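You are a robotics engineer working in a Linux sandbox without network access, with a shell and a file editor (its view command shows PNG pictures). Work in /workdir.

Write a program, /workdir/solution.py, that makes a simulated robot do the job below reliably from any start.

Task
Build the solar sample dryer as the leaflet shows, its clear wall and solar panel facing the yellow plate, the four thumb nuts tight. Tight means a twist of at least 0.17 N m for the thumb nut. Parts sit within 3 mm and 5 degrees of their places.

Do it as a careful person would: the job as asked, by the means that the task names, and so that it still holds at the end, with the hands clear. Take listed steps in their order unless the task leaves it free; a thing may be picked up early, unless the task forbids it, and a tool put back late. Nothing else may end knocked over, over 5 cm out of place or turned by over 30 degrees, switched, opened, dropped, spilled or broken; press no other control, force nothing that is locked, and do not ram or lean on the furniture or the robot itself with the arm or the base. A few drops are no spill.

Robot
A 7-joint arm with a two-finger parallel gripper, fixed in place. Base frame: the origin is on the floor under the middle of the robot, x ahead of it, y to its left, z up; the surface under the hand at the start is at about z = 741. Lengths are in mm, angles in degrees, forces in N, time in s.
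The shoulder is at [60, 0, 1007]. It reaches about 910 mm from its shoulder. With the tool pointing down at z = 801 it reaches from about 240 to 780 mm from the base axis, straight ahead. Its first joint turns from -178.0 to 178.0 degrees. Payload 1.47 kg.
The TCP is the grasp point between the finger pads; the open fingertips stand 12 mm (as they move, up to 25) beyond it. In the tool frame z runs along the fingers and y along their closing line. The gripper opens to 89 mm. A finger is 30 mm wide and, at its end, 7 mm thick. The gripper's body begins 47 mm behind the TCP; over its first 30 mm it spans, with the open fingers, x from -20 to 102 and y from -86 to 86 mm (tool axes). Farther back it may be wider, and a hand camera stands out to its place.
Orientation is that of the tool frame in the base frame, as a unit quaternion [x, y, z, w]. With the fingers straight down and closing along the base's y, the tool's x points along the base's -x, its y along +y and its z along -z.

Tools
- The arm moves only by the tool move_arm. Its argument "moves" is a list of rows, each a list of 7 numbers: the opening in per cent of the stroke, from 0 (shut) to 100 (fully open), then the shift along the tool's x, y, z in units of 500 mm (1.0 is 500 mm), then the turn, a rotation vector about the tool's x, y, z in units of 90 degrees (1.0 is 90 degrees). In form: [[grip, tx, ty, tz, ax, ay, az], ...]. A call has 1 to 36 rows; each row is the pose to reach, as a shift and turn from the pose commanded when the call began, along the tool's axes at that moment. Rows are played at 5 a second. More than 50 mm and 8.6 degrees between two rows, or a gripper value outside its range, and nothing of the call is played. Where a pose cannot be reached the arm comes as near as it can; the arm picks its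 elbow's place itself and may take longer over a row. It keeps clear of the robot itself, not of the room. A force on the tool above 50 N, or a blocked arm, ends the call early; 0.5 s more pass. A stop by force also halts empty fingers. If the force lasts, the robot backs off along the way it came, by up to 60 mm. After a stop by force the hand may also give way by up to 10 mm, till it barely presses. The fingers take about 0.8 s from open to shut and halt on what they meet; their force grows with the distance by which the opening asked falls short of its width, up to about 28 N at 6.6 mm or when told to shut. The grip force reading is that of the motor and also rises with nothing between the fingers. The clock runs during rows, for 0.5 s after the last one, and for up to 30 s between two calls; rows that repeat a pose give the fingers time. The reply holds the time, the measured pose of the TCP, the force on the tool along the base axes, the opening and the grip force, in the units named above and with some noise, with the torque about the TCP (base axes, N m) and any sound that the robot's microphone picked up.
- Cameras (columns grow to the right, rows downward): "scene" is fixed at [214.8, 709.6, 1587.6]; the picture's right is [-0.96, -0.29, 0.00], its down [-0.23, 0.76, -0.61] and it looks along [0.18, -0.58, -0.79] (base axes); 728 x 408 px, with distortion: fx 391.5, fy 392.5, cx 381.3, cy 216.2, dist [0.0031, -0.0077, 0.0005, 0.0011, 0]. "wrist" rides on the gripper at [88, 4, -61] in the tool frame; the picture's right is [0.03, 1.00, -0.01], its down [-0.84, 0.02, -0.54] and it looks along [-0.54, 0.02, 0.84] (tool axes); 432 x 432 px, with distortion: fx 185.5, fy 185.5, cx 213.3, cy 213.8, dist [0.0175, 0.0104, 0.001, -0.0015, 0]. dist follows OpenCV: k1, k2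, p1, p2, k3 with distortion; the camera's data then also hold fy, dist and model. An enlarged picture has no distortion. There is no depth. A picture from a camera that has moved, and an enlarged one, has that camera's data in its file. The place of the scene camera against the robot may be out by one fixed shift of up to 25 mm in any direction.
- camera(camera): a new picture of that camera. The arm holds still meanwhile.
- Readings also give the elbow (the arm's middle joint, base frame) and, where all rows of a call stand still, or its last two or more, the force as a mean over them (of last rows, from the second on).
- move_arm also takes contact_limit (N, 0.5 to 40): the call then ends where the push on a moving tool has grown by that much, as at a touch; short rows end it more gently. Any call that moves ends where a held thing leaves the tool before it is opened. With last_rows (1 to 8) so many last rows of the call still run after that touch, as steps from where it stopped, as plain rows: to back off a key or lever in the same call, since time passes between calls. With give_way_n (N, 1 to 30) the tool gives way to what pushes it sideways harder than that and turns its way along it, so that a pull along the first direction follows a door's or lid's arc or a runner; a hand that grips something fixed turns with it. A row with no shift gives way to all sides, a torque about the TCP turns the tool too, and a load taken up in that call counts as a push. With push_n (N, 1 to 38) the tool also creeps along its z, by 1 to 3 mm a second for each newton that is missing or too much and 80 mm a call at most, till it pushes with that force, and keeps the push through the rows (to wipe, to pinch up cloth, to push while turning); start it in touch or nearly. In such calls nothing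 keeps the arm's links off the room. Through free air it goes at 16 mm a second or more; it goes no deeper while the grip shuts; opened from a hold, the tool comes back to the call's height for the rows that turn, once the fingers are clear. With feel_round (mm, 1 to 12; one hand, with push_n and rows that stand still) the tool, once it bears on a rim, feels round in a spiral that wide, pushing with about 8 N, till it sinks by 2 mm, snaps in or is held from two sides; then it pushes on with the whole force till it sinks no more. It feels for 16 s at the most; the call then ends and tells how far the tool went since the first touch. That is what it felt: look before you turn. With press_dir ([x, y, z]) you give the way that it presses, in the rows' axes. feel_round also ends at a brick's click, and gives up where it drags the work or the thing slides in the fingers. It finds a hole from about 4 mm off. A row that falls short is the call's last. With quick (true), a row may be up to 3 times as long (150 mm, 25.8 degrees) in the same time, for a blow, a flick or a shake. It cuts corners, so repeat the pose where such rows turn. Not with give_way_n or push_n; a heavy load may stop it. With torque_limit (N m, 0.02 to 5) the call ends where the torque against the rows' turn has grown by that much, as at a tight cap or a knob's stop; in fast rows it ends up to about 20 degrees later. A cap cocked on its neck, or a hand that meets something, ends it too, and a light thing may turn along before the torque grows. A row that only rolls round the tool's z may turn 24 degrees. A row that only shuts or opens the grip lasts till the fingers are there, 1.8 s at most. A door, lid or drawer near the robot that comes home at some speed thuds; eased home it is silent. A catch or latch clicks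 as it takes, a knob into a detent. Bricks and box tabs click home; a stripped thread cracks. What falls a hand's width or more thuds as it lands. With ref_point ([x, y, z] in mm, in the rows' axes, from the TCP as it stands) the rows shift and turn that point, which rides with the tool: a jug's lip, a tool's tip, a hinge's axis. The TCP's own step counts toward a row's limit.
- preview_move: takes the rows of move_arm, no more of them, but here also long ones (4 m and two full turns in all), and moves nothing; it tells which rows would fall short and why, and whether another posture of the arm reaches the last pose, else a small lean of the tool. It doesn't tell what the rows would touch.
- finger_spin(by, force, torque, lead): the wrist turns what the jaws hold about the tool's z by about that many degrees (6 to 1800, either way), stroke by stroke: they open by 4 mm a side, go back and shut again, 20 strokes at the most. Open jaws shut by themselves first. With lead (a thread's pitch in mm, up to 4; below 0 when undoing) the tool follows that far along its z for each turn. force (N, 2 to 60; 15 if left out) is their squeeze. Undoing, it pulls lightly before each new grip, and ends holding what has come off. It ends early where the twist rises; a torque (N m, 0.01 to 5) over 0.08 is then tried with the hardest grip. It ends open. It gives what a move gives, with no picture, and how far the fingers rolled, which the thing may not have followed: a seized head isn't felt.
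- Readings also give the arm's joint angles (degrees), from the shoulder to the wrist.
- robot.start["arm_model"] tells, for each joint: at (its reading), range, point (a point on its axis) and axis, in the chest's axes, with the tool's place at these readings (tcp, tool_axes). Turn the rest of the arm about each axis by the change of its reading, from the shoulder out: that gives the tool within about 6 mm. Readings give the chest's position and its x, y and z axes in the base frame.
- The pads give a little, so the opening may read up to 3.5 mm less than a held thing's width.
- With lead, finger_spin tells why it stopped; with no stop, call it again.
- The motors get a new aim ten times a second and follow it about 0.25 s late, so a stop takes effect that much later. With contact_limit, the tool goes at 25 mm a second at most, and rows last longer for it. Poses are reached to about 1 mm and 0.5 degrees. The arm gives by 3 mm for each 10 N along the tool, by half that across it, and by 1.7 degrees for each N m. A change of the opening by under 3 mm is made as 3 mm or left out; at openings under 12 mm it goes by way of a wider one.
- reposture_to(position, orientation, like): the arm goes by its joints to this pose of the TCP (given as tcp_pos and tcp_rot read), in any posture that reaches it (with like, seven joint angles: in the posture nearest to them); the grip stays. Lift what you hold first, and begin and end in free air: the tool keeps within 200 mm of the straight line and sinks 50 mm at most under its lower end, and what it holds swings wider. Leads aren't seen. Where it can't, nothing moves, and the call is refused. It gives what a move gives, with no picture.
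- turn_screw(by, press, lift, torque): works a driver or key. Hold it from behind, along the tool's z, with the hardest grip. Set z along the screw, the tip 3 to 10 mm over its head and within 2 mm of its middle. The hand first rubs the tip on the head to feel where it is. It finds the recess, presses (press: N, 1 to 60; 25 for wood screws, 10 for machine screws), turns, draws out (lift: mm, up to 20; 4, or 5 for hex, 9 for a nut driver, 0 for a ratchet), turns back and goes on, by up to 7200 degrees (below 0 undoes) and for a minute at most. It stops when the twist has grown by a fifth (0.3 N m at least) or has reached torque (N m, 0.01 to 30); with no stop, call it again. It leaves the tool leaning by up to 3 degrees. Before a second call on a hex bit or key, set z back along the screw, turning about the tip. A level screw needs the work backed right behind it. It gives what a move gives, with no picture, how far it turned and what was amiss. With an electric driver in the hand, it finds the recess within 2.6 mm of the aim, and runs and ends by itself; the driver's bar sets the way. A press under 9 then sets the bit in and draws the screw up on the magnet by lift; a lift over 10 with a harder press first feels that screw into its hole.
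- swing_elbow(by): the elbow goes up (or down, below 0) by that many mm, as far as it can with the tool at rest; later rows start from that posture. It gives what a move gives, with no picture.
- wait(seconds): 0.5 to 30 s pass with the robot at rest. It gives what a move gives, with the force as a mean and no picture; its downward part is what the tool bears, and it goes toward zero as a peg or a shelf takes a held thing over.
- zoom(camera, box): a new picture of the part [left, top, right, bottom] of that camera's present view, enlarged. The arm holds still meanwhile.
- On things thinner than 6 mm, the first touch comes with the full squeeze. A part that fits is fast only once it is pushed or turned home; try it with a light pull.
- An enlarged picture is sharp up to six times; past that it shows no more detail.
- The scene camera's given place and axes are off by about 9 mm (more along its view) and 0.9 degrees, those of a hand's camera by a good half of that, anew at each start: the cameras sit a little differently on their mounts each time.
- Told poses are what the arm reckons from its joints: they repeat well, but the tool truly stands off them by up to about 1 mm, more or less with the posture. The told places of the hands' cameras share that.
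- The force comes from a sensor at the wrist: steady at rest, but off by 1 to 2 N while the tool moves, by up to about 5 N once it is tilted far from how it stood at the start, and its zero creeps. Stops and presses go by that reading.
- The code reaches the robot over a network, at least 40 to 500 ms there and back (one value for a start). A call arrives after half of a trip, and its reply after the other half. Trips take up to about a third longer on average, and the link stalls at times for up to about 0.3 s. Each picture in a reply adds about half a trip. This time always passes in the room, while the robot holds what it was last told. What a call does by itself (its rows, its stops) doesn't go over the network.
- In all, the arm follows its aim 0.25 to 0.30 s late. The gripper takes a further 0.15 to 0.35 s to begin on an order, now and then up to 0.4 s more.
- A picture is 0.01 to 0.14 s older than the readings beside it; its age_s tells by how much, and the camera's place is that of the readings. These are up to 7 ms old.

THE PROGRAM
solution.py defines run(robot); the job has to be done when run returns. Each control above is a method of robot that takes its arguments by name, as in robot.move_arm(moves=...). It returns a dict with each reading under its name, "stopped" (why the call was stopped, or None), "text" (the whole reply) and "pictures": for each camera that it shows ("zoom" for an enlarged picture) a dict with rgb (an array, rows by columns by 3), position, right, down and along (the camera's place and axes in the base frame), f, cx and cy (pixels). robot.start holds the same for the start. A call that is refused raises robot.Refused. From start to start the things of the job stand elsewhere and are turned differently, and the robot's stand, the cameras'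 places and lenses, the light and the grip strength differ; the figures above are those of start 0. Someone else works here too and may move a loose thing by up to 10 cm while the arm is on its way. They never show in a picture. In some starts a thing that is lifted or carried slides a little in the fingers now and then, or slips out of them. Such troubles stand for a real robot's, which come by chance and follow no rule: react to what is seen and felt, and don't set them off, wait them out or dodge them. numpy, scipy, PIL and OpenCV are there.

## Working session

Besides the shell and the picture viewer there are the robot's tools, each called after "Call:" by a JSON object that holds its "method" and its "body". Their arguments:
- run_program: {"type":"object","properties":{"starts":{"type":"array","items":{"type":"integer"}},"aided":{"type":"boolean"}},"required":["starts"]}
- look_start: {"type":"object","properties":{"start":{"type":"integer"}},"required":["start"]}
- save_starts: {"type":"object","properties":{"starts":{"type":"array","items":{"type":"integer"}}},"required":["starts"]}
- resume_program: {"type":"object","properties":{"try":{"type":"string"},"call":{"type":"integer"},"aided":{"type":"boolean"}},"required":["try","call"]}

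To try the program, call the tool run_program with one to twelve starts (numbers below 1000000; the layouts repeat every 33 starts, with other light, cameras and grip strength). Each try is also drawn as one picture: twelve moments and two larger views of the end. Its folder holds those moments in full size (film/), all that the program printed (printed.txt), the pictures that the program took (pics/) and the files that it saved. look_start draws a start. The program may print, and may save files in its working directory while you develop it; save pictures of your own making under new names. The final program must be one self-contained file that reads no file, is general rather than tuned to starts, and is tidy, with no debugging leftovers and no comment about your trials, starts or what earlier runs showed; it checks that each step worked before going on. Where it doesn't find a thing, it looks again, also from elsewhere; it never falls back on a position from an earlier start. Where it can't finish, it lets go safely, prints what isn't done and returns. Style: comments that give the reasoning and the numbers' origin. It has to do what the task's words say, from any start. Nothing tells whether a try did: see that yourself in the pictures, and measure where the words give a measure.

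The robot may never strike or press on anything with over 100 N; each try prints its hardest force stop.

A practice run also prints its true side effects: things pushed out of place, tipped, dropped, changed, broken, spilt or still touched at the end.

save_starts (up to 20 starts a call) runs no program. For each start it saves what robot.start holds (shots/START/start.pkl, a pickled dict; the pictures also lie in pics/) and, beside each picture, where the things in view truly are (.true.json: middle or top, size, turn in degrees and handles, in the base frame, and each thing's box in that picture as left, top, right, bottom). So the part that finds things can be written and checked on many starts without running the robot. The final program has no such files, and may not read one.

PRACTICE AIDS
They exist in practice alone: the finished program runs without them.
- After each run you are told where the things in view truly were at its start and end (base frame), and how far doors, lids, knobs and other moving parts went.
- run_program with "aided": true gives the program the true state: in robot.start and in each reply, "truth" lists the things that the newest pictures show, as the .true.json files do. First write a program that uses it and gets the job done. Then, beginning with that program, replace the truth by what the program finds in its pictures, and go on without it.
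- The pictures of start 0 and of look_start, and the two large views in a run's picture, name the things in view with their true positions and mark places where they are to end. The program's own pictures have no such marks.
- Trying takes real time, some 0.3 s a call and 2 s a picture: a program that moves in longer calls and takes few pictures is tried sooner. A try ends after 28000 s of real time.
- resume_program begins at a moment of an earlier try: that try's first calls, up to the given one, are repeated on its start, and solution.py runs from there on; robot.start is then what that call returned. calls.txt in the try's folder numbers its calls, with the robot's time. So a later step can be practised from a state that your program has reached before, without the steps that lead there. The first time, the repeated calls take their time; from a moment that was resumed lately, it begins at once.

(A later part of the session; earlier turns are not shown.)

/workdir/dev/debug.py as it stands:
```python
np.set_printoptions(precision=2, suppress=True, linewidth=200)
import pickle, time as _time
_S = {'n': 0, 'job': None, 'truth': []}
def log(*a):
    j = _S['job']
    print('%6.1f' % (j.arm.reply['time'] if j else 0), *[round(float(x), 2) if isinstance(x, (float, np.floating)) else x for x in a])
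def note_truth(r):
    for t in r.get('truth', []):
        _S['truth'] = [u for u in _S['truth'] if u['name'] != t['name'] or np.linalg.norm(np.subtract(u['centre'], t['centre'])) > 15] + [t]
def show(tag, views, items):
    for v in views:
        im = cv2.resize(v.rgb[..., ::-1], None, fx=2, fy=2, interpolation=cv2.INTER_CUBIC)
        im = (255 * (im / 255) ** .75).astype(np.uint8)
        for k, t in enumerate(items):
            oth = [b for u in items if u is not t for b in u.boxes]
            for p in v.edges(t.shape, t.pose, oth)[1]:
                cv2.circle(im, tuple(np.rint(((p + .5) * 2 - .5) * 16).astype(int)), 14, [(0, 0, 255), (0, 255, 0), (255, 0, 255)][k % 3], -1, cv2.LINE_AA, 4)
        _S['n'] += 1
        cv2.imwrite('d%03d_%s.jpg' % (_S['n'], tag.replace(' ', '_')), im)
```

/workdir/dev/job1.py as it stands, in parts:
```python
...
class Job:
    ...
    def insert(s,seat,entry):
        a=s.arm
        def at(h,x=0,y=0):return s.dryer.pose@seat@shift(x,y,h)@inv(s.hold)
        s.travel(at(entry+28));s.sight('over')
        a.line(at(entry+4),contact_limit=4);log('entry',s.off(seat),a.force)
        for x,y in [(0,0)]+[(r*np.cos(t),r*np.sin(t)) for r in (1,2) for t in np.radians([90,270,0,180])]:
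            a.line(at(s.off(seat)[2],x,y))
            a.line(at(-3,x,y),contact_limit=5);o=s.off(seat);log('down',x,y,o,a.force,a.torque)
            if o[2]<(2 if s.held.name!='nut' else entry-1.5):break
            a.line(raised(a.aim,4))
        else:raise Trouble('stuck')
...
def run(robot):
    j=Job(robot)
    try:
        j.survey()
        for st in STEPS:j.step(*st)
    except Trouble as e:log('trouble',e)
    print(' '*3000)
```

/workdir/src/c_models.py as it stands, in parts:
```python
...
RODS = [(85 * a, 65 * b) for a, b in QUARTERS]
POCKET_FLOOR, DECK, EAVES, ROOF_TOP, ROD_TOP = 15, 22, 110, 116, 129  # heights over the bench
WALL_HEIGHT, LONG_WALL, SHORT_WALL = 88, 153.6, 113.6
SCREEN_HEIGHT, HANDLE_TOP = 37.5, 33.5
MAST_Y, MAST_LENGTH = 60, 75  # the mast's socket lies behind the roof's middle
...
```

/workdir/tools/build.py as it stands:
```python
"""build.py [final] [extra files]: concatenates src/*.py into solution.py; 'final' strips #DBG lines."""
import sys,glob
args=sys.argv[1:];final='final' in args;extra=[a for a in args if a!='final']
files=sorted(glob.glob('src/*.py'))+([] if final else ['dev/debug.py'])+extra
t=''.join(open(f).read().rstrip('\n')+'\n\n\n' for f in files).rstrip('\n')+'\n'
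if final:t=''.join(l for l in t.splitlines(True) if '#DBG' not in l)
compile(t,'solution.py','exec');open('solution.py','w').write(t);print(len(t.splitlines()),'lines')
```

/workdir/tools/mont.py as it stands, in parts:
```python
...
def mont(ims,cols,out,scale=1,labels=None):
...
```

```bash
cd /workdir; cut -c1-190 runs/009_start0/printed.txt | tr -s ' '
```

```text
 44.1 cal [-0.87 -0.92 -0.42 -0.29 0.05 0.54 0.01 0.57 -0.12 0.49 0. ] 0.77 0.97 740.88
 48.7 scene 0.66
 48.7 ['base', 'post', 'post', 'post', 'post', 'louvred wall', 'louvred wall', 'clear wall', 'black wall', 'screen', 'screen', 'roof', 'fan', 'mast', 'panel', 'nut']
 48.7 plan post 0.43 [-38.19 286.28 831.11 -0. 0. -29.19] [-19. 475.06 845.62 -0. 0. -19.5 ]
 52.5 look 110 [-0.84 -0.75 -0.02 0.02 0.01 -0.1 ] 0.8
 54.2 look 45 [-0.06 0.19 -0.07 0.02 0.01 -0.04] 0.8
 59.4 width 23.2 23.12 27.8 [ 0.27 -0.15 0.14] [-0.14 -0.51 -0.18 0.13 -0.26 -0.08]
 61.2 lifted 23.2 [ 0. 0.1 -0.5]
 63.8 hold [-0.41 -0.04 -0.19 -0.49 0.23 0.15] 0.79
 63.8 dryer [-0.13 -0.16 -0.2 0.01 0.01 0.01] 0.68
 65.9 entry [ 0.14 -0.31 114.09 0.04 0.1 0.15] [ 0.4 -0.1 -0.5]
 72.1 stopped stopped in row 3: the force on the tool changed by as much as was asked; the commanded pose now lies on the row's line, as far along as the tool got [5. 0.2] [-0.2 -0.2 0.9]
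 72.1 down 0 0 [-0.44 -0.38 1.99 0.04 0.1 0.15] [-0.2 -0.2 0.9] [ 0.03 0.06 -0.02]
 72.1 joints [ 0.5 11.2 -20. 125.1 6. 44.7 -24.3] [-19.1 10.54 0. 125.11 0.56 44.64 -20.3 ]
 75.1 dryer [ 0.15 0.15 0.04 0. -0.02 0.02] 0.67
 75.1 sits [-0.01 -0.52 1.79 -0.04 -0.04 -0.02] 0.76
 75.1 plan post 0.36 [-55.71 662.07 831.11 -0. -0. 7.29] [ 1.25 447.78 845.47 -0.01 0.02 0.73]
 79.0 look 110 [ 0.6 0.45 0.03 0.02 -0.02 0.13] 0.83
 80.7 look 45 [ 0.14 -0.42 -0.02 0.02 -0. -0.05] 0.84
 86.0 width 23.2 23.12 27.9 [ 0.22 -0.15 0.06] [-0.34 -0.02 0.42 -0.25 -0.1 -0.09]
 87.8 lifted 23.2 [ 0.1 -0.2 -0.4]
 92.5 hold [-0.2 0.09 -0.01 0.29 0.19 0. ] 0.76
 92.5 dryer [-0.32 -0.09 -0.02 0. 0.01 0.03] 0.71
 94.4 entry [ -0.27 -0.42 114.37 -0.18 0.07 -0.1 ] [ 0.1 -0.2 -0.4]
 100.7 stopped stopped in row 3: the force on the tool changed by as much as was asked; the commanded pose now lies on the row's line, as far along as the tool got [5. 0.2] [-0.2 -0.4 0.6]
 100.7 down 0 0 [ 0.11 -0.89 1.97 -0.18 0.07 -0.1 ] [-0.2 -0.4 0.6] [0.04 0.01 0. ]
 100.7 joints [ 12.5 6.1 -11.1 131.3 1.1 42.7 0.2] [ 1.47 5.96 0. 131.3 -0.51 42.77 1.38]
 103.8 dryer [0.07 0.16 0.2 0.01 0.01 0. ] 0.71
 103.8 sits [ 0.02 -0.24 1.84 0.05 -0.03 -0.15] 0.77
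 103.8 plan post 0.35 [-27.88 506.83 831.11 -0. -0. 11.12] [ 1.57 322. 845.63 0.01 0.03 1.02]
 107.0 look 110 [-0.44 -0.54 -0.04 -0. -0. 0.55] 0.81
 108.8 look 45 [ 0.24 0.12 -0.05 -0.02 0.02 -0.18] 0.8
 113.9 width 23.2 23.12 27.6 [ 0.12 -0.2 0.17] [-0.26 -0.18 0.21 0.09 -0.05 0.01]
 115.5 lifted 23.2 [ 0.1 -0.3 -0.6]
 118.5 hold [ 0.17 -0.04 -0.1 -0.31 0.16 0.16] 0.77
 118.5 dryer [ 0.11 -0.03 0.01 -0.02 0.04 -0.05] 0.76
 120.5 entry [ 0.4 -0.48 113.79 -0.22 -0.08 0.14] [ 0.2 0. -0.7]
 126.5 stopped stopped in row 3: the force on the tool changed by as much as was asked; the commanded pose now lies on the row's line, as far along as the tool got [9.5 0.2] [ 0.6 -0.4 0.9]
 126.5 down 0 0 [-0.14 -0.1 6.49 -0.1 0.15 0.14] [ 0.6 -0.4 0.9] [0. 0.03 0. ]
 129.2 stopped stopped in row 1: the force on the tool changed by as much as was asked; the commanded pose now lies on the row's line, as far along as the tool got [9.4 0.2] [0.2 0.3 0.6] 
 129.2 down 0.0 1.0 [ 0.14 0.3 6.39 -0.1 0.04 0.14] [0.2 0.3 0.6] [0.04 0.04 0. ]
 132.0 stopped stopped in row 1: the force on the tool changed by as much as was asked; the commanded pose now lies on the row's line, as far along as the tool got [9.5 0.2] [ 0.2 -1. 0.9]
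 132.0 down -0.0 -1.0 [-0.37 -0.6 6.49 -0.1 0.04 0.14] [ 0.2 -1. 0.9] [-0.02 -0.02 0. ]
 134.7 stopped stopped in row 1: the force on the tool changed by as much as was asked; the commanded pose now lies on the row's line, as far along as the tool got [9.2 0.4] [ 1.2 -0.1 0.8]
 134.7 down 1.0 0.0 [0.2 0.48 6.2 0.02 0.38 0.03] [ 1.2 -0.1 0.8] [ 0.07 -0.09 -0.01]
 137.5 stopped stopped in row 1: the force on the tool changed by as much as was asked; the commanded pose now lies on the row's line, as far along as the tool got [9.2 0.3] [-0.4 -0.2 0.3]
 137.5 down -1.0 0.0 [-0.93 -0.41 6.19 0.01 0.27 0.03] [-0.4 -0.2 0.3] [0.03 0.01 0. ]
 140.4 stopped stopped in row 1: the force on the tool changed by as much as was asked; the commanded pose now lies on the row's line, as far along as the tool got [4.4 0.3] [-1.3 3.1 0.9]
 140.4 down 0.0 2.0 [-0.32 0.41 1.2 -0.1 0.27 0.14] [-1.3 3.1 0.9] [0.06 0.03 0. ]
 140.4 joints [ 11.8 -17.6 -11.1 156.6 -4.5 40.7 3.7] [ 1.2 -17.36 0. 156.62 0.7 40.65 -0.13]
 143.4 dryer [-0.13 0.07 -0.19 -0.01 0.01 0.06] 0.78
 143.4 sits [ 0.38 0.3 1.76 -0.05 -0.08 0. ] 0.76
 143.4 plan post 0.47 [-27.33 265.26 833.33 -5.35 -8.45 -32.33] [-25.51 361.52 847.59 -4.34 -9.01 -26.08]
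 146.2 look 110 [-0.49 0.6 -0.01 0.05 0.01 0.58] 0.8
 147.9 look 45 [-0.09 -0.28 -0.08 0. -0. -0.08] 0.78
 153.1 width 23.2 23.12 28.3 [ 0.3 -0.05 0.39] [-0.53 -0.07 -0.37 0.07 0.01 -0.04]
 154.6 lifted 23.2 [ 0.1 -0.3 -0.6]
 156.5 hold [ 0.11 -0. -0.07 -0.15 -0.02 0.41] 0.76
 156.5 dryer [ 0.21 -0.26 0.24 -0.03 0.02 -0.03] 0.76
 158.5 entry [ 0.75 0.53 114.46 0.22 -0.09 0.01] [ 0.2 -0.2 -0.4]
 164.8 stopped stopped in row 3: the force on the tool changed by as much as was asked; the commanded pose now lies on the row's line, as far along as the tool got [4.9 0.2] [-0.1 -0.1 1. ]
 164.8 down 0 0 [ 0.49 0.58 1.86 0.22 -0.09 0.01] [-0.1 -0.1 1. ] [ 0.05 0.04 -0.01]
 164.8 joints [ 2.8 -3.9 -26.2 140.3 -7.2 52.7 -19.3] [-23.53 -3.53 0. 140.39 -5.15 52.51 -20.97]
 167.8 dryer [ 0.06 0.04 0.02 -0. -0.02 -0.01] 0.76
 167.8 sits [ 0.56 0.21 1.9 -0.01 -0.03 -0.49] 0.77
 167.8 plan black wall 0.58 [ 17.01 574.13 828.34 -0. 0. -67.99] [ -9.19 454.23 845.69 0.05 -0.04 80.29]
 172.3 look 110 [-0.09 -0.16 0.06 -0.02 0.09 -0.03] 0.79
 174.3 look 45 [-0.27 0.07 0.06 -0.05 0.06 -0.01] 0.74
 179.6 width 4.0 3.77 25.9 [ 0.33 -0.27 0.31] [ 0.22 -0.45 0.05 -0.23 -0.14 0.07]
 181.6 lifted 4.0 [-0.1 -0.1 -0.8]
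 188.4 hold [ 0.17 0.13 -0.45 0.17 -0.17 -0.03] 0.76
 188.4 dryer [-0.34 0.28 -0.16 0.01 0.02 0.03] 0.71
 190.7 entry [ 0.35 -0.6 89.32 -0.11 -0.01 -0.03] [ 0.3 0.1 -0.3]
 196.1 stopped stopped in row 3: the force on the tool changed by as much as was asked; the commanded pose now lies on the row's line, as far along as the tool got [3.9 0.1] [ 0. -0.4 -0.1]
 196.1 down 0 0 [ 0.45 -0.42 0.82 -0.03 -0.1 -0.03] [ 0. -0.4 -0.1] [0.06 0.02 0. ]
 196.1 joints [ 12.7 7.9 -22. 129.7 4.3 43.2 77.3] [ -9.06 7.32 0. 129.72 -0.04 43.14 80.48]
 198.8 dryer [ 0.15 -0.27 -0.19 0.01 -0.01 0.01] 0.75
 198.8 sits [ 0.45 -0.37 1.75 -0.12 -0.64 0.3 ] 0.69
 198.8 plan louvred wall 0.4 [ 21.69 478.91 828.34 -0. 0. -63.31] [ 1.38 384.79 845.46 0.06 -0.02 0.82]
 206.1 look 110 [-0.82 -0.07 0.24 -0.04 -0.03 -0.15] 0.77
 208.0 look 45 [-0.16 0.23 0.23 0.01 0.02 0.03] 0.75
 213.7 width 4.0 3.77 26.1 [ 0.2 -0.31 0.39] [ 0.16 0.3 -0.09 -0.04 -0.15 -0.18]
 215.7 lifted 4.0 [ 0.2 -0.3 -0.1]
 219.3 hold [ 0.09 -0.02 -0.28 0.01 0.02 -0.01] 0.83
 219.3 dryer [ 0.04 0.26 0.28 -0.02 -0.01 -0.04] 0.73
 221.6 entry [ 0.4 -0.63 89.15 -0.18 0.05 -0.05] [ 0.2 -0.1 0.2]
 226.9 stopped stopped in row 3: the force on the tool changed by as much as was asked; the commanded pose now lies on the row's line, as far along as the tool got [3.8 0.3] [-0.3 0. 1.1]
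 226.9 down 0 0 [ 0.16 -0.3 0.75 -0.3 0.05 -0.05] [-0.3 0. 1.1] [ 0.05 -0.02 0. ]
 226.9 joints [ 12.2 -4.9 -11. 144.4 -1. 40.4 1.6] [ 1.21 -4.87 0. 144.39 0.53 40.5 0.35]
 229.9 dryer [-0.2 0.12 0.05 -0.02 0.01 -0.02] 0.71
 229.9 sits [-0.33 0.14 0.76 -0.01 -0.09 -0.12] 0.89
 229.9 plan louvred wall 0.42 [ 19.96 509.62 828.34 -0. 0. -65.04] [-21.85 416.57 845.61 0.04 -0.07 -22.35]
 234.3 look 110 [-0.84 0.66 0.28 0.03 -0.05 -0.08] 0.75
 236.2 look 45 [-0.28 0.01 0.19 -0.07 0.12 -0.06] 0.74
 241.5 width 4.0 3.77 26.0 [ 0.06 -0.36 0.32] [ 0.03 -0.23 -0.5 0.04 -0.16 -0.2 ]
 243.5 lifted 4.0 [-0.1 -0.1 0. ]
 247.5 hold [ 0.03 -0.02 0.25 -0.01 -0.01 -0.01] 0.79
 247.5 dryer [ 0.34 -0.22 -0.51 -0.02 -0.08 0. ] 0.73
 249.8 entry [ 0.24 0.43 89.23 0.1 0.06 -0.15] [ 0. -0.4 0. ]
 255.1 stopped stopped in row 3: the force on the tool changed by as much as was asked; the commanded pose now lies on the row's line, as far along as the tool got [3.9 0.2] [-0.1 -0.4 0.1]
 255.1 down 0 0 [-0.27 0.3 0.93 0.1 0.06 -0.15] [-0.1 -0.4 0.1] [0.08 0. 0.01]
 255.1 joints [ -2.1 0.8 -19.8 137.9 0.2 41.3 -22.4] [-21.86 0.69 0. 137.97 -0.16 41.31 -22.08]
 257.9 dryer [ 0.19 0.15 0.2 -0.02 0.04 -0.09] 0.7
 257.9 sits [-0.23 0.08 0.82 -0.03 0.06 -0.06] 0.91
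 257.9 plan screen 1.15 [ 29.91 353. 777.89 -0. 0. -47.09] [-10.75 392.73 798.95 0. -0.09 78.84]
 262.6 look 110 [-0.88 0.25 0.14 -0.01 -0.01 0.26] 0.78
 264.3 look 45 [ 0.26 -0.1 0.03 -0. -0.08 0.01] 0.76
 269.5 width 11.5 11.42 27.8 [ 0. -0.42 0.75] [ 0.13 -0.24 0.37 0.01 0.25 -0.06]
 271.5 lifted 11.5 [ 0.2 -0.3 -0.5]
 278.2 hold [ 0.27 0.05 0.1 -0.12 -0.13 0.01] 0.76
 278.2 dryer [-0.12 -0.08 0.15 0.02 0.01 0.07] 0.65
 280.5 entry [ 0.15 -0.24 89.07 -0.03 -0.02 -0.09] [ 0.2 -0.3 -0.5]
 285.8 stopped stopped in row 3: the force on the tool changed by as much as was asked; the commanded pose now lies on the row's line, as far along as the tool got [3. 0.1] [ 0. -0.3 0.4]
 285.8 down 0 0 [ 0.06 -0.3 -0.03 -0.11 -0.1 -0.01] [ 0. -0.3 0.4] [ 0.16 -0.03 0.02]
 285.8 joints [-11.2 3.5 0.5 144.7 -0.1 31.7 78.9] [-10.73 3.49 0. 144.81 0.06 31.57 78.73]
 289.2 dryer [-0.17 -0.31 -0.7 -0.01 0.01 -0.02] 0.66
 289.2 sits [ 0.16 -0.67 0.9 0.1 -0.26 -0.02] 0.68
 289.2 plan screen 0.49 [ 48.79 599.52 777.89 -0. 0. -5.21] [-10.72 392.35 834.69 0.02 -0.09 78.81]
 295.8 look 110 [-0.08 -0.74 0.29 -0.03 0.04 -0.23] 0.77
 297.5 look 45 [-0.04 -0.36 0.34 -0.01 -0.08 -0. ] 0.76
 302.9 width 11.5 11.42 27.9 [ 0.21 -0.19 0.41] [ 0.65 0.11 -0.18 0.01 -0.07 0.02]
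 304.8 lifted 11.5 [ 0. 0. -0.1]
 310.9 hold [-0.08 0. 0.24 -0.14 0.02 0.05] 0.74
 310.9 dryer [-0.05 0.07 0.17 -0. 0.01 0.04] 0.65
 313.3 entry [ 0.41 0.3 53.24 -0.19 -0.18 0.1 ] [ 0. -0.3 -0.2]
 317.2 stopped stopped in row 2: the force on the tool changed by as much as was asked; the commanded pose now lies on the row's line, as far along as the tool got [4.3 0.2] [ 0.2 -0.2 0.2]
 317.2 down 0 0 [ 0.56 -0.07 1.24 -0.03 -0.18 0.1 ] [ 0.2 -0.2 0.2] [0.05 0.03 0. ]
 317.2 joints [ -8.6 -2.2 -2.3 143.4 0.2 38.7 78.4] [-10.85 -2.19 0. 143.38 0.41 38.8 78.19]
 320.2 dryer [-0.17 -0.12 -0.22 0.01 -0.01 -0.04] 0.66
 320.2 sits [ 0.47 -0.3 1.42 -0. -0.03 0.11] 0.69
 320.2 plan clear wall 0.77 [ 18.4 541.7 828.34 -0. 0. -66.6 ] [-12.8 330.79 844.88 0.02 -0.09 76.73]
 328.2 look 110 [ 3.03 0.18 0.06 -0.1 0.11 -0.07] 0.62
 330.1 look 45 [-3.83 -0.05 0.14 -0.01 -0.01 -0.02] 0.72
 335.6 width 4.0 3.77 25.7 [ 0.32 -0.17 0.5 ] [-0.34 -0.14 0.14 -0.03 0.14 -0.15]
 337.6 lifted 4.0 [ 0.3 -0.6 -0.3]
 344.5 hold [ 0.23 -0.04 0.16 0.08 -0.33 0.2 ] 0.73
 344.5 dryer [ 0.17 0.25 -0.06 0.02 0.01 0.06] 0.66
 347.0 entry [ 0.81 0.33 89.04 0.18 -0.28 -0.08] [ 0.1 -0.3 -0.1]
 352.3 stopped stopped in row 3: the force on the tool changed by as much as was asked; the commanded pose now lies on the row's line, as far along as the tool got [4. 0.2] [-0.1 -0.2 0.5]
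 352.3 down 0 0 [ 0.42 -0.09 0.94 0.1 -0.2 -0.08] [-0.1 -0.2 0.5] [0. 0.01 0. ]
 352.3 joints [-17.8 -15. 5.3 154.6 1.9 40.6 75.2] [-12.69 -14.99 0. 154.55 -0.21 40.67 76.82]
 355.3 dryer [-0.02 0.11 -0.04 0. -0. 0.04] 0.63
 355.3 sits [ 0.37 0.01 0.19 -0.17 -0.1 -0.05] 0.85
 355.3 plan roof 0.35 [-50.86 443.55 771.29 -0. -0. 40.14] [-10.71 392.65 876.78 0.03 -0.07 -11.28]
 359.9 look 110 [-1.07 0.07 -0.06 -0.06 0.05 0.4 ] 0.8
 361.7 look 45 [ 0.11 -0.03 -0.1 -0. 0.03 -0.01] 0.76
 367.0 width 50.4 50.5 27.9 [-0.23 0.09 0.88] [-0.49 -0.38 0.13 -0.09 -0.1 -0.2 ]
 369.0 lifted 50.4 [-0.1 -0.4 -2. ]
 373.1 hold [-0.04 0.05 -0.04 0.11 0.05 0.09] 0.67
 373.1 dryer [ 1. -0.18 -0.19 0.02 0.03 0.01] 0.68
 375.7 entry [-0.65 -0.18 22.08 -0.14 -0.08 -0.21] [ 0.2 -0.3 -1.7]
 378.2 stopped stopped in row 1: the force on the tool changed by as much as was asked; the commanded pose now lies on the row's line, as far along as the tool got [6.3 0.1] [ 0.2 -0.1 -1.9]
 378.2 down 0 0 [-0.23 0.29 3.28 -0.02 -0.08 -0.09] [ 0.2 -0.1 -1.9] [ 0.02 0.03 -0.01]
 381.0 stopped stopped in row 1: the force on the tool changed by as much as was asked; the commanded pose now lies on the row's line, as far along as the tool got [6.2 0.1] [ 0. -0.3 -1.8]
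 381.0 down 0.0 1.0 [-0.32 0.99 3.18 -0.02 -0.08 -0.09] [ 0. -0.3 -1.8] [ 0.05 0. -0.02]
 383.7 stopped stopped in row 1: the force on the tool changed by as much as was asked; the commanded pose now lies on the row's line, as far along as the tool got [6.1 0.1] [-0.2 0.6 -1. ]
 383.7 down -0.0 -1.0 [-0.24 -0.81 3.08 -0.02 -0.08 -0.09] [-0.2 0.6 -1. ] [ 0.01 -0.03 0.03]
 386.4 stopped stopped in row 1: the force on the tool changed by as much as was asked; the commanded pose now lies on the row's line, as far along as the tool got [6.5 0.1] [-0.2 0.7 -1.6]
 386.4 down 1.0 0.0 [ 0.02 1.08 3.38 -0.02 0.03 -0.09] [-0.2 0.7 -1.6] [0.07 0.02 0. ]
 389.1 stopped stopped in row 1: the force on the tool changed by as much as was asked; the commanded pose now lies on the row's line, as far along as the tool got [5.8 0.1] [-0.2 -0.5 -0.4]
 389.1 down -1.0 0.0 [-1.59 -0.34 2.78 0.09 0.03 0.02] [-0.2 -0.5 -0.4] [-0.07 -0.08 -0.02]
 391.8 stopped stopped in row 1: the force on the tool changed by as much as was asked; the commanded pose now lies on the row's line, as far along as the tool got [6.4 0.5] [-3.1 -0.2 0.3]
 391.8 down 0.0 2.0 [-0.38 1.05 3.38 -0.48 0.03 -0.09] [-3.1 -0.2 0.3] [0.01 0.01 0.09]
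 394.5 stopped stopped in row 1: the force on the tool changed by as much as was asked; the commanded pose now lies on the row's line, as far along as the tool got [6.1 0.3] [ 2.3 0.8 -1.1]
 394.5 down -0.0 -2.0 [-0.22 -0.85 2.98 0.09 0.26 0.02] [ 2.3 0.8 -1.1] [ 0.06 -0.02 -0.01]
 397.1 stopped stopped in row 1: the force on the tool changed by as much as was asked; the commanded pose now lies on the row's line, as far along as the tool got [6.5 0.3] [ 0.5 2.4 -2. ]
 397.1 down 2.0 0.0 [-0.22 -1.01 3.08 -0.02 0.26 -0.09] [ 0.5 2.4 -2. ] [ 0.03 0.01 -0.17]
 399.8 stopped stopped in row 1: the force on the tool changed by as much as was asked; the commanded pose now lies on the row's line, as far along as the tool got [5.6 0.2] [ 0.1 -0.5 -1.5]
 399.8 down -2.0 0.0 [-2.14 0.51 2.58 -0.02 0.14 -0.09] [ 0.1 -0.5 -1.5] [ 0.03 0.04 -0.01]
 400.6 trouble stuck
 
```

```bash
cd /workdir && sed -i 's/= 15, 22, 110, 116, 129/= 17, 22, 112, 118, 129/; s/SCREEN_HEIGHT, HANDLE_TOP = 37.5, 33.5/SCREEN_HEIGHT, HANDLE_TOP = 38, 34/' src/c_models.py && cat >> dev/debug.py <<'E'
class Recorder:
    """Keeps every call and reply so that a run can be replayed offline."""
    def __init__(s, robot):
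        s.robot, s.start, s.Refused = robot, robot.start, robot.Refused
        s.f = open('calls.pkl', 'wb'); pickle.dump(('start', {}, dict(robot.start)), s.f)
    def __getattr__(s, name):
        def call(**kw):
            try: r = getattr(s.robot, name)(**kw)
            except s.Refused as e:
                pickle.dump((name, kw, str(e)), s.f); raise
            pickle.dump((name, kw, dict(r)), s.f); s.f.flush(); return r
        return call
E
sed -i 's/j=Job(robot)/j=Job(Recorder(robot))/; s/if o\[2\]<(2 if/if o[2]<(2.5 if/' dev/job1.py && python tools/build.py dev/job1.py
```

```text
972 lines
```

Call:
{"method": "run_program", "body": {"starts": [1,5,6,10,12,13], "aided": true}}

```text
start 1: the program ran to its end; ended at 100 s after 58 calls; force stops 0; side effects: none; picture: runs/010_start1/film.png
truly, at the start (base frame, mm): dryer base middle [493.0, 299.0, 802.0], turned -45.0 degrees; grooved post middle [380.0, 151.0, 786.0], turned 140.0 degrees; grooved post middle [463.0, 106.0, 786.0], turned -150.0 degrees; grooved post middle [619.0, 199.0, 786.0], turned 27.0 degrees; grooved post middle [420.0, 77.0, 786.0], turned -44.0 degrees; louvred wall middle [354.0, 460.0, 787.0], turned -47.0 degrees; louvred wall middle [379.0, 483.0, 787.0], turned -47.0 degrees; clear wall middle [403.0, 506.0, 787.0], turned -47.0 degrees; black wall middle [428.0, 530.0, 787.0], turned -47.0 degrees; drying screen middle [247.0, 341.0, 759.0], turned -35.0 degrees; drying screen middle [122.0, 504.0, 759.0], turned -136.0 degrees; dryer roof middle [592.0, 1.0, 754.0], turned 138.0 degrees; dryer fan middle [773.0, 186.0, 755.0], turned 40.0 degrees; square mast middle [772.0, -67.0, 782.0], turned -47.0 degrees; solar panel middle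 [780.0, 72.0, 763.0], turned -92.0 degrees; thumb nut middle [351.0, 380.0, 748.0], turned -112.0 degrees
truly, at the end (base frame, mm): dryer base middle [493.0, 299.0, 802.0], turned -45.0 degrees; grooved post middle [592.0, 285.0, 802.0], turned 135.0 degrees; grooved post middle [496.0, 239.0, 807.0], turned -142.0 degrees; grooved post middle [619.0, 199.0, 786.0], turned 27.0 degrees; grooved post middle [420.0, 77.0, 786.0], turned -44.0 degrees; louvred wall middle [354.0, 460.0, 787.0], turned -47.0 degrees; louvred wall middle [379.0, 483.0, 787.0], turned -47.0 degrees; clear wall middle [403.0, 506.0, 787.0], turned -47.0 degrees; black wall middle [428.0, 530.0, 787.0], turned -47.0 degrees; drying screen middle [247.0, 341.0, 759.0], turned -35.0 degrees; drying screen middle [122.0, 504.0, 759.0], turned -136.0 degrees; dryer roof middle [592.0, 1.0, 754.0], turned 138.0 degrees; dryer fan middle [773.0, 186.0, 755.0], turned 40.0 degrees; square mast middle [772.0, -67.0, 782.0], turned -47.0 degrees; solar panel middle [780.0, 72.0, 763.0], turned -92.0 degrees; thumb nut middle [351.0, 380.0, 748.0], turned -112.0 degrees

start 5: the program ran to its end; ended at 271 s after 180 calls; force stops 0; side effects: sd left is still touched; picture: runs/010_start5/film.png
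truly, at the start (base frame, mm): dryer base middle [376.0, 337.0, 805.0], turned -40.0 degrees; grooved post middle [423.0, 484.0, 790.0], turned -157.0 degrees; grooved post middle [293.0, 226.0, 790.0], turned 93.0 degrees; grooved post middle [222.0, 438.0, 790.0], turned -21.0 degrees; grooved post middle [680.0, 118.0, 790.0], turned 33.0 degrees; louvred wall middle [209.0, 521.0, 790.0], turned -40.0 degrees; louvred wall middle [231.0, 547.0, 790.0], turned -40.0 degrees; clear wall middle [252.0, 572.0, 790.0], turned -40.0 degrees; black wall middle [274.0, 597.0, 790.0], turned -40.0 degrees; drying screen middle [157.0, 351.0, 763.0], turned -50.0 degrees; drying screen middle [-12.0, 505.0, 763.0], turned 171.0 degrees; dryer roof middle [566.0, 200.0, 758.0], turned -33.0 degrees; dryer fan middle [311.0, 175.0, 759.0], turned 88.0 degrees; square mast middle [682.0, 44.0, 786.0], turned -40.0 degrees; solar panel middle [742.0, 259.0, 767.0], turned 153.0 degrees; thumb nut middle [213.0, 244.0, 752.0], turned -45.0 degrees
truly, at the end (base frame, mm): dryer base middle [375.0, 336.0, 805.0], turned -39.0 degrees; grooved post middle [474.0, 333.0, 805.0], turned -130.0 degrees; grooved post middle [352.0, 433.0, 805.0], turned 139.0 degrees; grooved post middle [276.0, 340.0, 805.0], turned -39.0 degrees; grooved post middle [398.0, 240.0, 805.0], turned 51.0 degrees; louvred wall middle [314.0, 386.0, 891.0], turned -130.0 degrees; louvred wall middle [231.0, 547.0, 790.0], turned -40.0 degrees; clear wall middle [252.0, 572.0, 790.0], turned -40.0 degrees; black wall middle [414.0, 382.0, 807.0], turned 141.0 degrees; drying screen middle [157.0, 351.0, 763.0], turned -50.0 degrees; drying screen middle [-12.0, 505.0, 763.0], turned 171.0 degrees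; dryer roof middle [566.0, 200.0, 758.0], turned -33.0 degrees; dryer fan middle [311.0, 175.0, 759.0], turned 88.0 degrees; square mast middle [682.0, 44.0, 786.0], turned -40.0 degrees; solar panel middle [742.0, 259.0, 767.0], turned 153.0 degrees; thumb nut middle [213.0, 244.0, 752.0], turned -45.0 degrees

start 6: the program ran to its end; ended at 379 s after 250 calls; force stops 0; side effects: sd shelf1 is still touched; picture: runs/010_start6/film.png
truly, at the start (base frame, mm): dryer base middle [486.0, 31.0, 807.0], turned -96.0 degrees; grooved post middle [317.0, 136.0, 790.0], turned 104.0 degrees; grooved post middle [375.0, -393.0, 790.0], turned -12.0 degrees; grooved post middle [612.0, 173.0, 790.0], turned -114.0 degrees; grooved post middle [624.0, 7.0, 790.0], turned 40.0 degrees; louvred wall middle [472.0, 310.0, 791.0], turned -87.0 degrees; louvred wall middle [508.0, 312.0, 791.0], turned -87.0 degrees; clear wall middle [543.0, 314.0, 791.0], turned -87.0 degrees; black wall middle [578.0, 315.0, 791.0], turned -87.0 degrees; drying screen middle [319.0, 318.0, 762.0], turned 14.0 degrees; drying screen middle [397.0, 550.0, 762.0], turned -8.0 degrees; dryer roof middle [426.0, -183.0, 756.0], turned -95.0 degrees; dryer fan middle [712.0, -379.0, 757.0], turned -89.0 degrees; square mast middle [446.0, -361.0, 786.0], turned -87.0 degrees; solar panel middle [607.0, -254.0, 766.0], turned -163.0 degrees; thumb nut middle [428.0, 268.0, 751.0], turned 112.0 degrees
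truly, at the end (base frame, mm): dryer base middle [486.0, 30.0, 807.0], turned -96.0 degrees; grooved post middle [541.0, -59.0, 807.0], turned 84.0 degrees; grooved post middle [557.0, 107.0, 807.0], turned -5.0 degrees; grooved post middle [430.0, 119.0, 807.0], turned -96.0 degrees; grooved post middle [415.0, -47.0, 807.0], turned -6.0 degrees; louvred wall middle [493.0, 113.0, 808.0], turned 174.0 degrees; louvred wall middle [478.0, -53.0, 808.0], turned 174.0 degrees; clear wall middle [543.0, 314.0, 791.0], turned -87.0 degrees; black wall middle [549.0, 24.0, 808.0], turned -96.0 degrees; drying screen middle [488.0, 30.0, 784.0], turned 84.0 degrees; drying screen middle [486.0, 27.0, 825.0], turned 84.0 degrees; dryer roof middle [426.0, -183.0, 756.0], turned -95.0 degrees; dryer fan middle [712.0, -379.0, 757.0], turned -89.0 degrees; square mast middle [446.0, -361.0, 786.0], turned -87.0 degrees; solar panel middle [607.0, -254.0, 766.0], turned -163.0 degrees; thumb nut middle [428.0, 268.0, 751.0], turned 112.0 degrees

start 10: the program ran to its end; ended at 181 s after 114 calls; force stops 0; side effects: none; picture: runs/010_start10/film.png
truly, at the start (base frame, mm): dryer base middle [528.0, -204.0, 791.0], turned 173.0 degrees; grooved post middle [354.0, -190.0, 775.0], turned -61.0 degrees; grooved post middle [575.0, -344.0, 775.0], turned 84.0 degrees; grooved post middle [678.0, -376.0, 775.0], turned -86.0 degrees; grooved post middle [308.0, -297.0, 775.0], turned 99.0 degrees; louvred wall middle [510.0, 92.0, 776.0], turned -90.0 degrees; louvred wall middle [543.0, 92.0, 776.0], turned -90.0 degrees; clear wall middle [610.0, 92.0, 776.0], turned -90.0 degrees; black wall middle [576.0, 92.0, 776.0], turned -90.0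 degrees; drying screen middle [331.0, 69.0, 749.0], turned 98.0 degrees; drying screen middle [383.0, 324.0, 749.0], turned 23.0 degrees; dryer roof middle [406.0, -404.0, 743.0], turned 68.0 degrees; dryer fan middle [573.0, -496.0, 744.0], turned 117.0 degrees; square mast middle [453.0, -578.0, 772.0], turned -90.0 degrees; solar panel middle [390.0, -640.0, 752.0], turned 9.0 degrees; thumb nut middle [320.0, -153.0, 738.0], turned 90.0 degrees
truly, at the end (base frame, mm): dryer base middle [528.0, -204.0, 791.0], turned 173.0 degrees; grooved post middle [442.0, -254.0, 791.0], turned -7.0 degrees; grooved post middle [599.0, -274.0, 791.0], turned 83.0 degrees; grooved post middle [614.0, -154.0, 791.0], turned -97.0 degrees; grooved post middle [457.0, -135.0, 791.0], turned 173.0 degrees; louvred wall middle [510.0, 92.0, 776.0], turned -90.0 degrees; louvred wall middle [543.0, 92.0, 776.0], turned -90.0 degrees; clear wall middle [610.0, 92.0, 776.0], turned -90.0 degrees; black wall middle [569.0, -113.0, 750.0], turned -129.0 degrees; drying screen middle [331.0, 69.0, 749.0], turned 98.0 degrees; drying screen middle [383.0, 324.0, 749.0], turned 23.0 degrees; dryer roof middle [406.0, -404.0, 743.0], turned 68.0 degrees; dryer fan middle [573.0, -496.0, 744.0], turned 117.0 degrees; square mast middle [453.0, -578.0, 772.0], turned -90.0 degrees; solar panel middle [390.0, -640.0, 752.0], turned 9.0 degrees; thumb nut middle [320.0, -153.0, 738.0], turned 90.0 degrees

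start 12: the program ran to its end; ended at 103 s after 70 calls; force stops 0; side effects: sd post0 is still touched; picture: runs/010_start12/film.png
truly, at the start (base frame, mm): dryer base middle [471.0, 56.0, 794.0], turned -157.0 degrees; grooved post middle [611.0, -235.0, 778.0], turned 46.0 degrees; grooved post middle [750.0, -294.0, 778.0], turned 10.0 degrees; grooved post middle [667.0, -121.0, 778.0], turned -157.0 degrees; grooved post middle [574.0, -21.0, 778.0], turned -152.0 degrees; louvred wall middle [438.0, 315.0, 779.0], turned -76.0 degrees; louvred wall middle [471.0, 324.0, 779.0], turned -76.0 degrees; clear wall middle [504.0, 332.0, 779.0], turned -76.0 degrees; black wall middle [537.0, 341.0, 779.0], turned -76.0 degrees; drying screen middle [335.0, 258.0, 752.0], turned 103.0 degrees; drying screen middle [380.0, 507.0, 752.0], turned -30.0 degrees; dryer roof middle [464.0, -191.0, 746.0], turned -81.0 degrees; dryer fan middle [598.0, -140.0, 747.0], turned 65.0 degrees; square mast middle [550.0, -348.0, 775.0], turned -76.0 degrees; solar panel middle [704.0, -197.0, 755.0], turned 86.0 degrees; thumb nut middle [339.0, -46.0, 740.0], turned 113.0 degrees
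truly, at the end (base frame, mm): dryer base middle [471.0, 55.0, 794.0], turned -157.0 degrees; grooved post middle [422.0, -33.0, 802.0], turned 114.0 degrees; grooved post middle [750.0, -294.0, 778.0], turned 10.0 degrees; grooved post middle [667.0, -121.0, 778.0], turned -157.0 degrees; grooved post middle [574.0, -21.0, 778.0], turned -152.0 degrees; louvred wall middle [438.0, 315.0, 779.0], turned -76.0 degrees; louvred wall middle [471.0, 324.0, 779.0], turned -76.0 degrees; clear wall middle [504.0, 332.0, 779.0], turned -76.0 degrees; black wall middle [537.0, 341.0, 779.0], turned -76.0 degrees; drying screen middle [335.0, 258.0, 752.0], turned 103.0 degrees; drying screen middle [380.0, 507.0, 752.0], turned -30.0 degrees; dryer roof middle [464.0, -191.0, 746.0], turned -81.0 degrees; dryer fan middle [598.0, -140.0, 747.0], turned 65.0 degrees; square mast middle [550.0, -348.0, 775.0], turned -76.0 degrees; solar panel middle [704.0, -197.0, 755.0], turned 86.0 degrees; thumb nut middle [339.0, -46.0, 740.0], turned 113.0 degrees

start 13: the program ran to its end; ended at 115 s after 69 calls; force stops 0; side effects: sd post0 is still touched; picture: runs/010_start13/film.png
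truly, at the start (base frame, mm): dryer base middle [482.0, -5.0, 798.0], turned -81.0 degrees; grooved post middle [647.0, 54.0, 782.0], turned -79.0 degrees; grooved post middle [603.0, -121.0, 782.0], turned 113.0 degrees; grooved post middle [690.0, 7.0, 782.0], turned 79.0 degrees; grooved post middle [614.0, -54.0, 782.0], turned -64.0 degrees; louvred wall middle [494.0, 265.0, 782.0], turned -88.0 degrees; louvred wall middle [529.0, 266.0, 782.0], turned -88.0 degrees; clear wall middle [599.0, 268.0, 782.0], turned -88.0 degrees; black wall middle [564.0, 267.0, 782.0], turned -88.0 degrees; drying screen middle [317.0, 254.0, 754.0], turned -87.0 degrees; drying screen middle [405.0, 447.0, 754.0], turned 120.0 degrees; dryer roof middle [414.0, -243.0, 748.0], turned -103.0 degrees; dryer fan middle [577.0, -263.0, 749.0], turned -164.0 degrees; square mast middle [485.0, -395.0, 778.0], turned -101.0 degrees; solar panel middle [539.0, -476.0, 757.0], turned -158.0 degrees; thumb nut middle [401.0, 224.0, 742.0], turned -22.0 degrees
truly, at the end (base frame, mm): dryer base middle [482.0, -5.0, 798.0], turned -81.0 degrees; grooved post middle [557.0, -77.0, 806.0], turned -81.0 degrees; grooved post middle [603.0, -121.0, 782.0], turned 113.0 degrees; grooved post middle [690.0, 7.0, 782.0], turned 79.0 degrees; grooved post middle [614.0, -54.0, 782.0], turned -64.0 degrees; louvred wall middle [494.0, 265.0, 782.0], turned -88.0 degrees; louvred wall middle [529.0, 266.0, 782.0], turned -88.0 degrees; clear wall middle [599.0, 268.0, 782.0], turned -88.0 degrees; black wall middle [564.0, 267.0, 782.0], turned -88.0 degrees; drying screen middle [317.0, 254.0, 754.0], turned -87.0 degrees; drying screen middle [405.0, 447.0, 754.0], turned 120.0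 degrees; dryer roof middle [414.0, -243.0, 748.0], turned -103.0 degrees; dryer fan middle [577.0, -263.0, 749.0], turned -164.0 degrees; square mast middle [485.0, -395.0, 778.0], turned -101.0 degrees; solar panel middle [539.0, -476.0, 757.0], turned -158.0 degrees; thumb nut middle [401.0, 224.0, 742.0], turned -22.0 degrees
```

```bash
cd /workdir && for n in 1 5 6 10 12 13; do echo "== $n"; grep -v "as much as was asked" runs/010_start$n/printed.txt | tac | awk '{print} /plan/{exit}' | tac | cut -c1-150 | tr -s ' ' | head -12; done
```

```text
== 1
 85.9 plan post 0.35 [ 14.74 416.71 830.73 -0. 0. -15.26] [ 43.45 578.88 846.78 -0.06 -0.01 -1.25]
 89.1 look 110 [-0. 1.07 -0.07 0.05 -0.01 -0.08] 0.8
 91.0 look 45 [-0.08 0.1 -0.12 0.04 -0.01 0.06] 0.79
 96.5 width 22.4 22.52 27.8 [-0.15 -0.01 0.47] [-0.36 -0.01 0.24 0.01 -0.12 -0.04]
 98.1 lifted 22.4 [-0.3 0.1 -0.3]
 100.4 stopped stopped in row 8: the held thing left the tool; the commanded pose is now the measured one [85.8 4.2] [-0.1 0.2 0.2] 
 100.4 trouble way blocked
 
== 5
 218.2 plan louvred wall 0.41 [ 74.04 541.89 829.63 -0. 0. -65.96] [ 56.57 463.26 847.14 -0.04 -0.06 6.21]
 226.0 look 110 [-0.57 0.39 0.15 0.35 0.28 -0.22] 0.73
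 228.3 look 45 [-2.32 0.33 -0.11 0.05 0.1 0. ] 0.71
 234.5 width 3.4 3.6 25.4 [ 0.29 -0.46 0.11] [ 0.16 -0.59 0.08 0.04 -0.01 0.03]
 236.6 lifted 3.4 [ 0.2 -0.2 -0.7]
 240.3 hold [-0.07 0.09 -0.46 -0.23 -0.28 0.09] 0.52
 240.3 dryer [ 0.18 -0.13 -0.2 0.03 -0.02 -0.03] 0.68
 242.9 entry [ 0.21 -0.26 85.64 -0.2 0.04 -0.01] [ 0.1 -0.4 -0.4]
 245.1 down 0 0 [-0.32 -0.51 82.44 -0.15 0.14 -0.01] [ 0.1 -0.1 -0.4] [0.02 0.03 0.02]
 248.2 down 0.0 1.0 [-0.65 0.51 81.74 -0.15 0.14 -0.01] [ 0.4 -0.5 0. ] [0.07 0.06 0.02]
 251.3 down -0.0 -1.0 [-0.64 -1.69 81.25 -0.15 0.14 -0.01] [ 0.3 -0.9 -0.5] [0.12 0.04 0.01]
 254.4 down 1.0 0.0 [-0.1 -1.22 80.65 -0.16 0.4 0.14] [0.8 0. 0.6] [0.07 0.02 0.01]
== 6
 326.7 plan screen 0.6 [ 58.5 645.03 780.14 -0. -0. 66.5 ] [ 3.98 426.83 838.38 0.05 -0.06 -80.31]
 332.4 look 110 [-0.02 -0.21 0.26 -0.01 -0.06 0.28] 0.74
 334.4 look 45 [-0.17 -0.11 -0.05 -0.01 0.01 -0.01] 0.71
 340.3 width 11.6 11.53 27.6 [ 0.18 -0.2 0.2 ] [ 0.14 0.51 -0.26 0.05 0.29 0.18]
 342.0 lifted 11.6 [ 0. -0.3 -0.8]
 346.8 hold [ 0.88 0.02 0.59 -0.43 -0.18 0.11] 0.34
 346.8 dryer [-0.01 0.11 -0. -0.02 0.04 -0.03] 0.64
 349.5 entry [ 0.15 -0.1 54.48 -0.08 -0.28 0.11] [ 0.4 -0.1 -0.6]
 353.5 down 0 0 [ 0.03 -1.33 6.68 -0.34 -0.05 0.11] [ 0.5 -0.2 0.1] [ 0.04 0.01 -0.02]
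 356.7 down 0.0 1.0 [ 0.29 0.12 6.78 -0.02 0.13 0.11] [0. 0.2 0.1] [0.02 0.02 0.03]
 359.8 down -0.0 -1.0 [-0.17 -1.33 6.78 -0.02 0.13 0.11] [0. 0. 0.3] [0.06 0.01 0.04]
 362.8 down 1.0 0.0 [ 0.79 -0.84 6.68 -0.02 0.13 0.11] [ 0. -0.1 0.3] [ 0. -0.01 -0.02]
== 10
 164.0 plan black wall 0.47 [ 10.11 524.14 816.04 -0. 0. -79.89] [-29.7 531.1 832.58 -0.06 -0.02 -22.85]
 169.1 look 110 [-0.49 0.36 -0.2 0.12 0.16 0.21] 0.66
 171.3 look 45 [-0.11 -0.21 -0.05 -0.14 -0.06 -0.03] 0.64
 177.0 width 3.6 3.62 26.1 [0.05 0.1 0.18] [ 0.25 -0.47 0.69 -0.18 -0.1 -0.15]
 179.1 lifted 3.1 [ 0.4 0.3 -0.7]
 181.3 stopped stopped in row 9: the held thing left the tool; the commanded pose is now the measured one [188.8 50. ] [ 0.2 -1.1 -0.1] 
 181.3 trouble way blocked
 
== 12
 54.0 plan post 0.38 [-23.1 599.02 822.24 -0. -0. 20.9 ] [ -4.98 363.05 838.22 -0. 0. -28.25]
 58.6 look 110 [-0.62 0.35 -0.01 0.01 0.02 -0.11] 0.8
 60.5 look 45 [ 0.15 -0.04 0.1 0. 0.02 -0.1 ] 0.8
 66.0 width 22.4 22.46 27.6 [ 0.17 -0.09 0.09] [-0.08 0.07 -0.27 -0.22 -0. -0.16]
 68.0 lifted 22.4 [ 0.1 0.3 -0.5]
 71.1 hold [-0.23 0.03 -0.09 0.22 -0.09 0.14] 0.79
 71.1 dryer [-0.32 -0.06 -0.11 0.01 -0. 0.02] 0.68
 73.2 entry [ -0.02 0.08 109.1 0.02 0.02 -0.36] [-0.2 0. -0.4]
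 79.3 down 0 0 [-0.08 -0.25 4.2 0.13 -0.01 -0.36] [-0.4 -0.1 0. ] [ 0.02 -0.01 0. ]
 82.2 down 0.0 1.0 [-0.78 0.08 4.6 0.02 0.02 -0.36] [0.3 0.4 0.4] [-0.06 0.02 -0.01]
 85.1 down -0.0 -1.0 [-0.24 -0.7 4.5 0.02 0.02 0.23] [-0.8 0. -0.2] [-0.02 0.03 0. ]
 88.0 down 1.0 0.0 [ 0.21 -0.67 4.4 0.02 0.02 0.23] [-0.3 0. 0.5] [-0.01 -0.02 -0.02]
== 13
 56.1 plan post 0.35 [ 5.26 589.48 826.54 -0. 0. -5.74] [ -8.74 502.91 843.1 -0. 0. -17.69]
 62.5 look 110 [-0.24 -0.31 -0.09 -0.01 0. -0.36] 0.78
 64.8 look 45 [ 0.05 -0.02 0.06 -0.02 0.02 -0.05] 0.78
 71.2 width 23.2 23.27 25.9 [-0.16 -0.11 0. ] [ 0.46 0.38 -0.29 -0.12 -0.1 0.04]
 73.2 lifted 23.2 [-0.1 0.1 -0.5]
 75.6 hold [ 0.22 0.12 -0.11 0.59 -0. 0.06] 0.5
 75.6 dryer [0.05 0.23 0.14 0. 0. 0.01] 0.27
 78.4 entry [ 0.53 0.1 112.8 0.04 -0.33 -0.08] [-0.1 0.1 -0.5]
 85.1 down 0 0 [ 0.63 0.69 4.8 0.04 -0.33 -0.08] [-0.3 0.2 0.2] [-0.02 0.01 0. ]
 88.6 down 0.0 1.0 [ 0.29 0.93 4.6 0.05 -0.22 -0.08] [-0.6 -0.1 0.4] [0.04 0. 0. ]
 92.0 down -0.0 -1.0 [ 0.24 0.19 4.6 0.28 -0.24 -0.08] [ 1.6 0.8 -0.4] [-0.01 -0.18 0. ]
 95.7 down 1.0 0.0 [ 0.7 0.27 4.5 -0.07 -0.21 -0.08] [-0.2 0.5 0.1] [0.01 0. 0.01]
```

```bash
cd /workdir && grep -h " hold" runs/010_start{5,6,10}/printed.txt | tr -s ' ' | awk '{printf "%s | ", $0}'; python - <<'E'
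import glob,cv2,sys
sys.path.insert(0,'tools');from mont import mont
ims=[]
for n in (5,6,12,13):
    f=sorted(glob.glob(f'runs/010_start{n}/d*over*.jpg'))[-2:]
    a,b=map(cv2.imread,f);ims+=[a,b[:,296:1160]]
mont(ims,4,'v/a.png',0.55)
E
```

```text
 76.7 hold [-0.12 0.19 -0. 0.63 -0.08 -0.02] 0.72 |  110.4 hold [-0.55 0.19 0.14 0.67 0.18 -0.07] 0.73 |  136.4 hold [-0.12 0.18 0.21 0.35 -0.01 0.02] 0.74 |  165.7 hold [-0.05 0.19 -0.23 0.21 0.02 0.05] 0.76 |  207.0 hold [-0.28 -0.02 -0.02 0.34 -0.08 0.09] 0.69 |  240.3 hold [-0.07 0.09 -0.46 -0.23 -0.28 0.09] 0.52 |  76.2 hold [-0.27 0.22 -0.27 0.08 0.24 -0.11] 0.74 |  115.9 hold [ 0.26 0.26 -0.67 0.22 -0.05 -0.14] 0.74 |  142.8 hold [-0.32 0.2 -0.27 0.44 -0.02 -0.11] 0.8 |  171.6 hold [-0.18 0.19 -0.22 0.33 -0.23 -0.04] 0.78 |  224.6 hold [-1.12 0.28 0.61 -0.19 -0.23 -0.09] 0.71 |  254.1 hold [ 0.52 0.24 0.19 0.12 -0. 0.05] 0.8 |  285.2 hold [0.09 0.2 0.01 0.07 0.17 0.02] 0.77 |  314.9 hold [-0.02 0.17 2.47 0.09 0.2 0.06] 0.65 |  346.8 hold [ 0.88 0.02 0.59 -0.43 -0.18 0.11] 0.34 |  70.5 hold [-0.02 -0.02 -0.11 0.09 -0.15 0.11] 0.76 |  96.3 hold [-0.21 0. -0.15 -0.1 0.05 0.05] 0.72 |  123.1 hold [-0.28 0.03 -0.1 -0.15 0.26 0.01] 0.78 |  152.1 hold [-0.52 0.01 0.14 0.22 0.01 -0.01] 0.75 | 
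```

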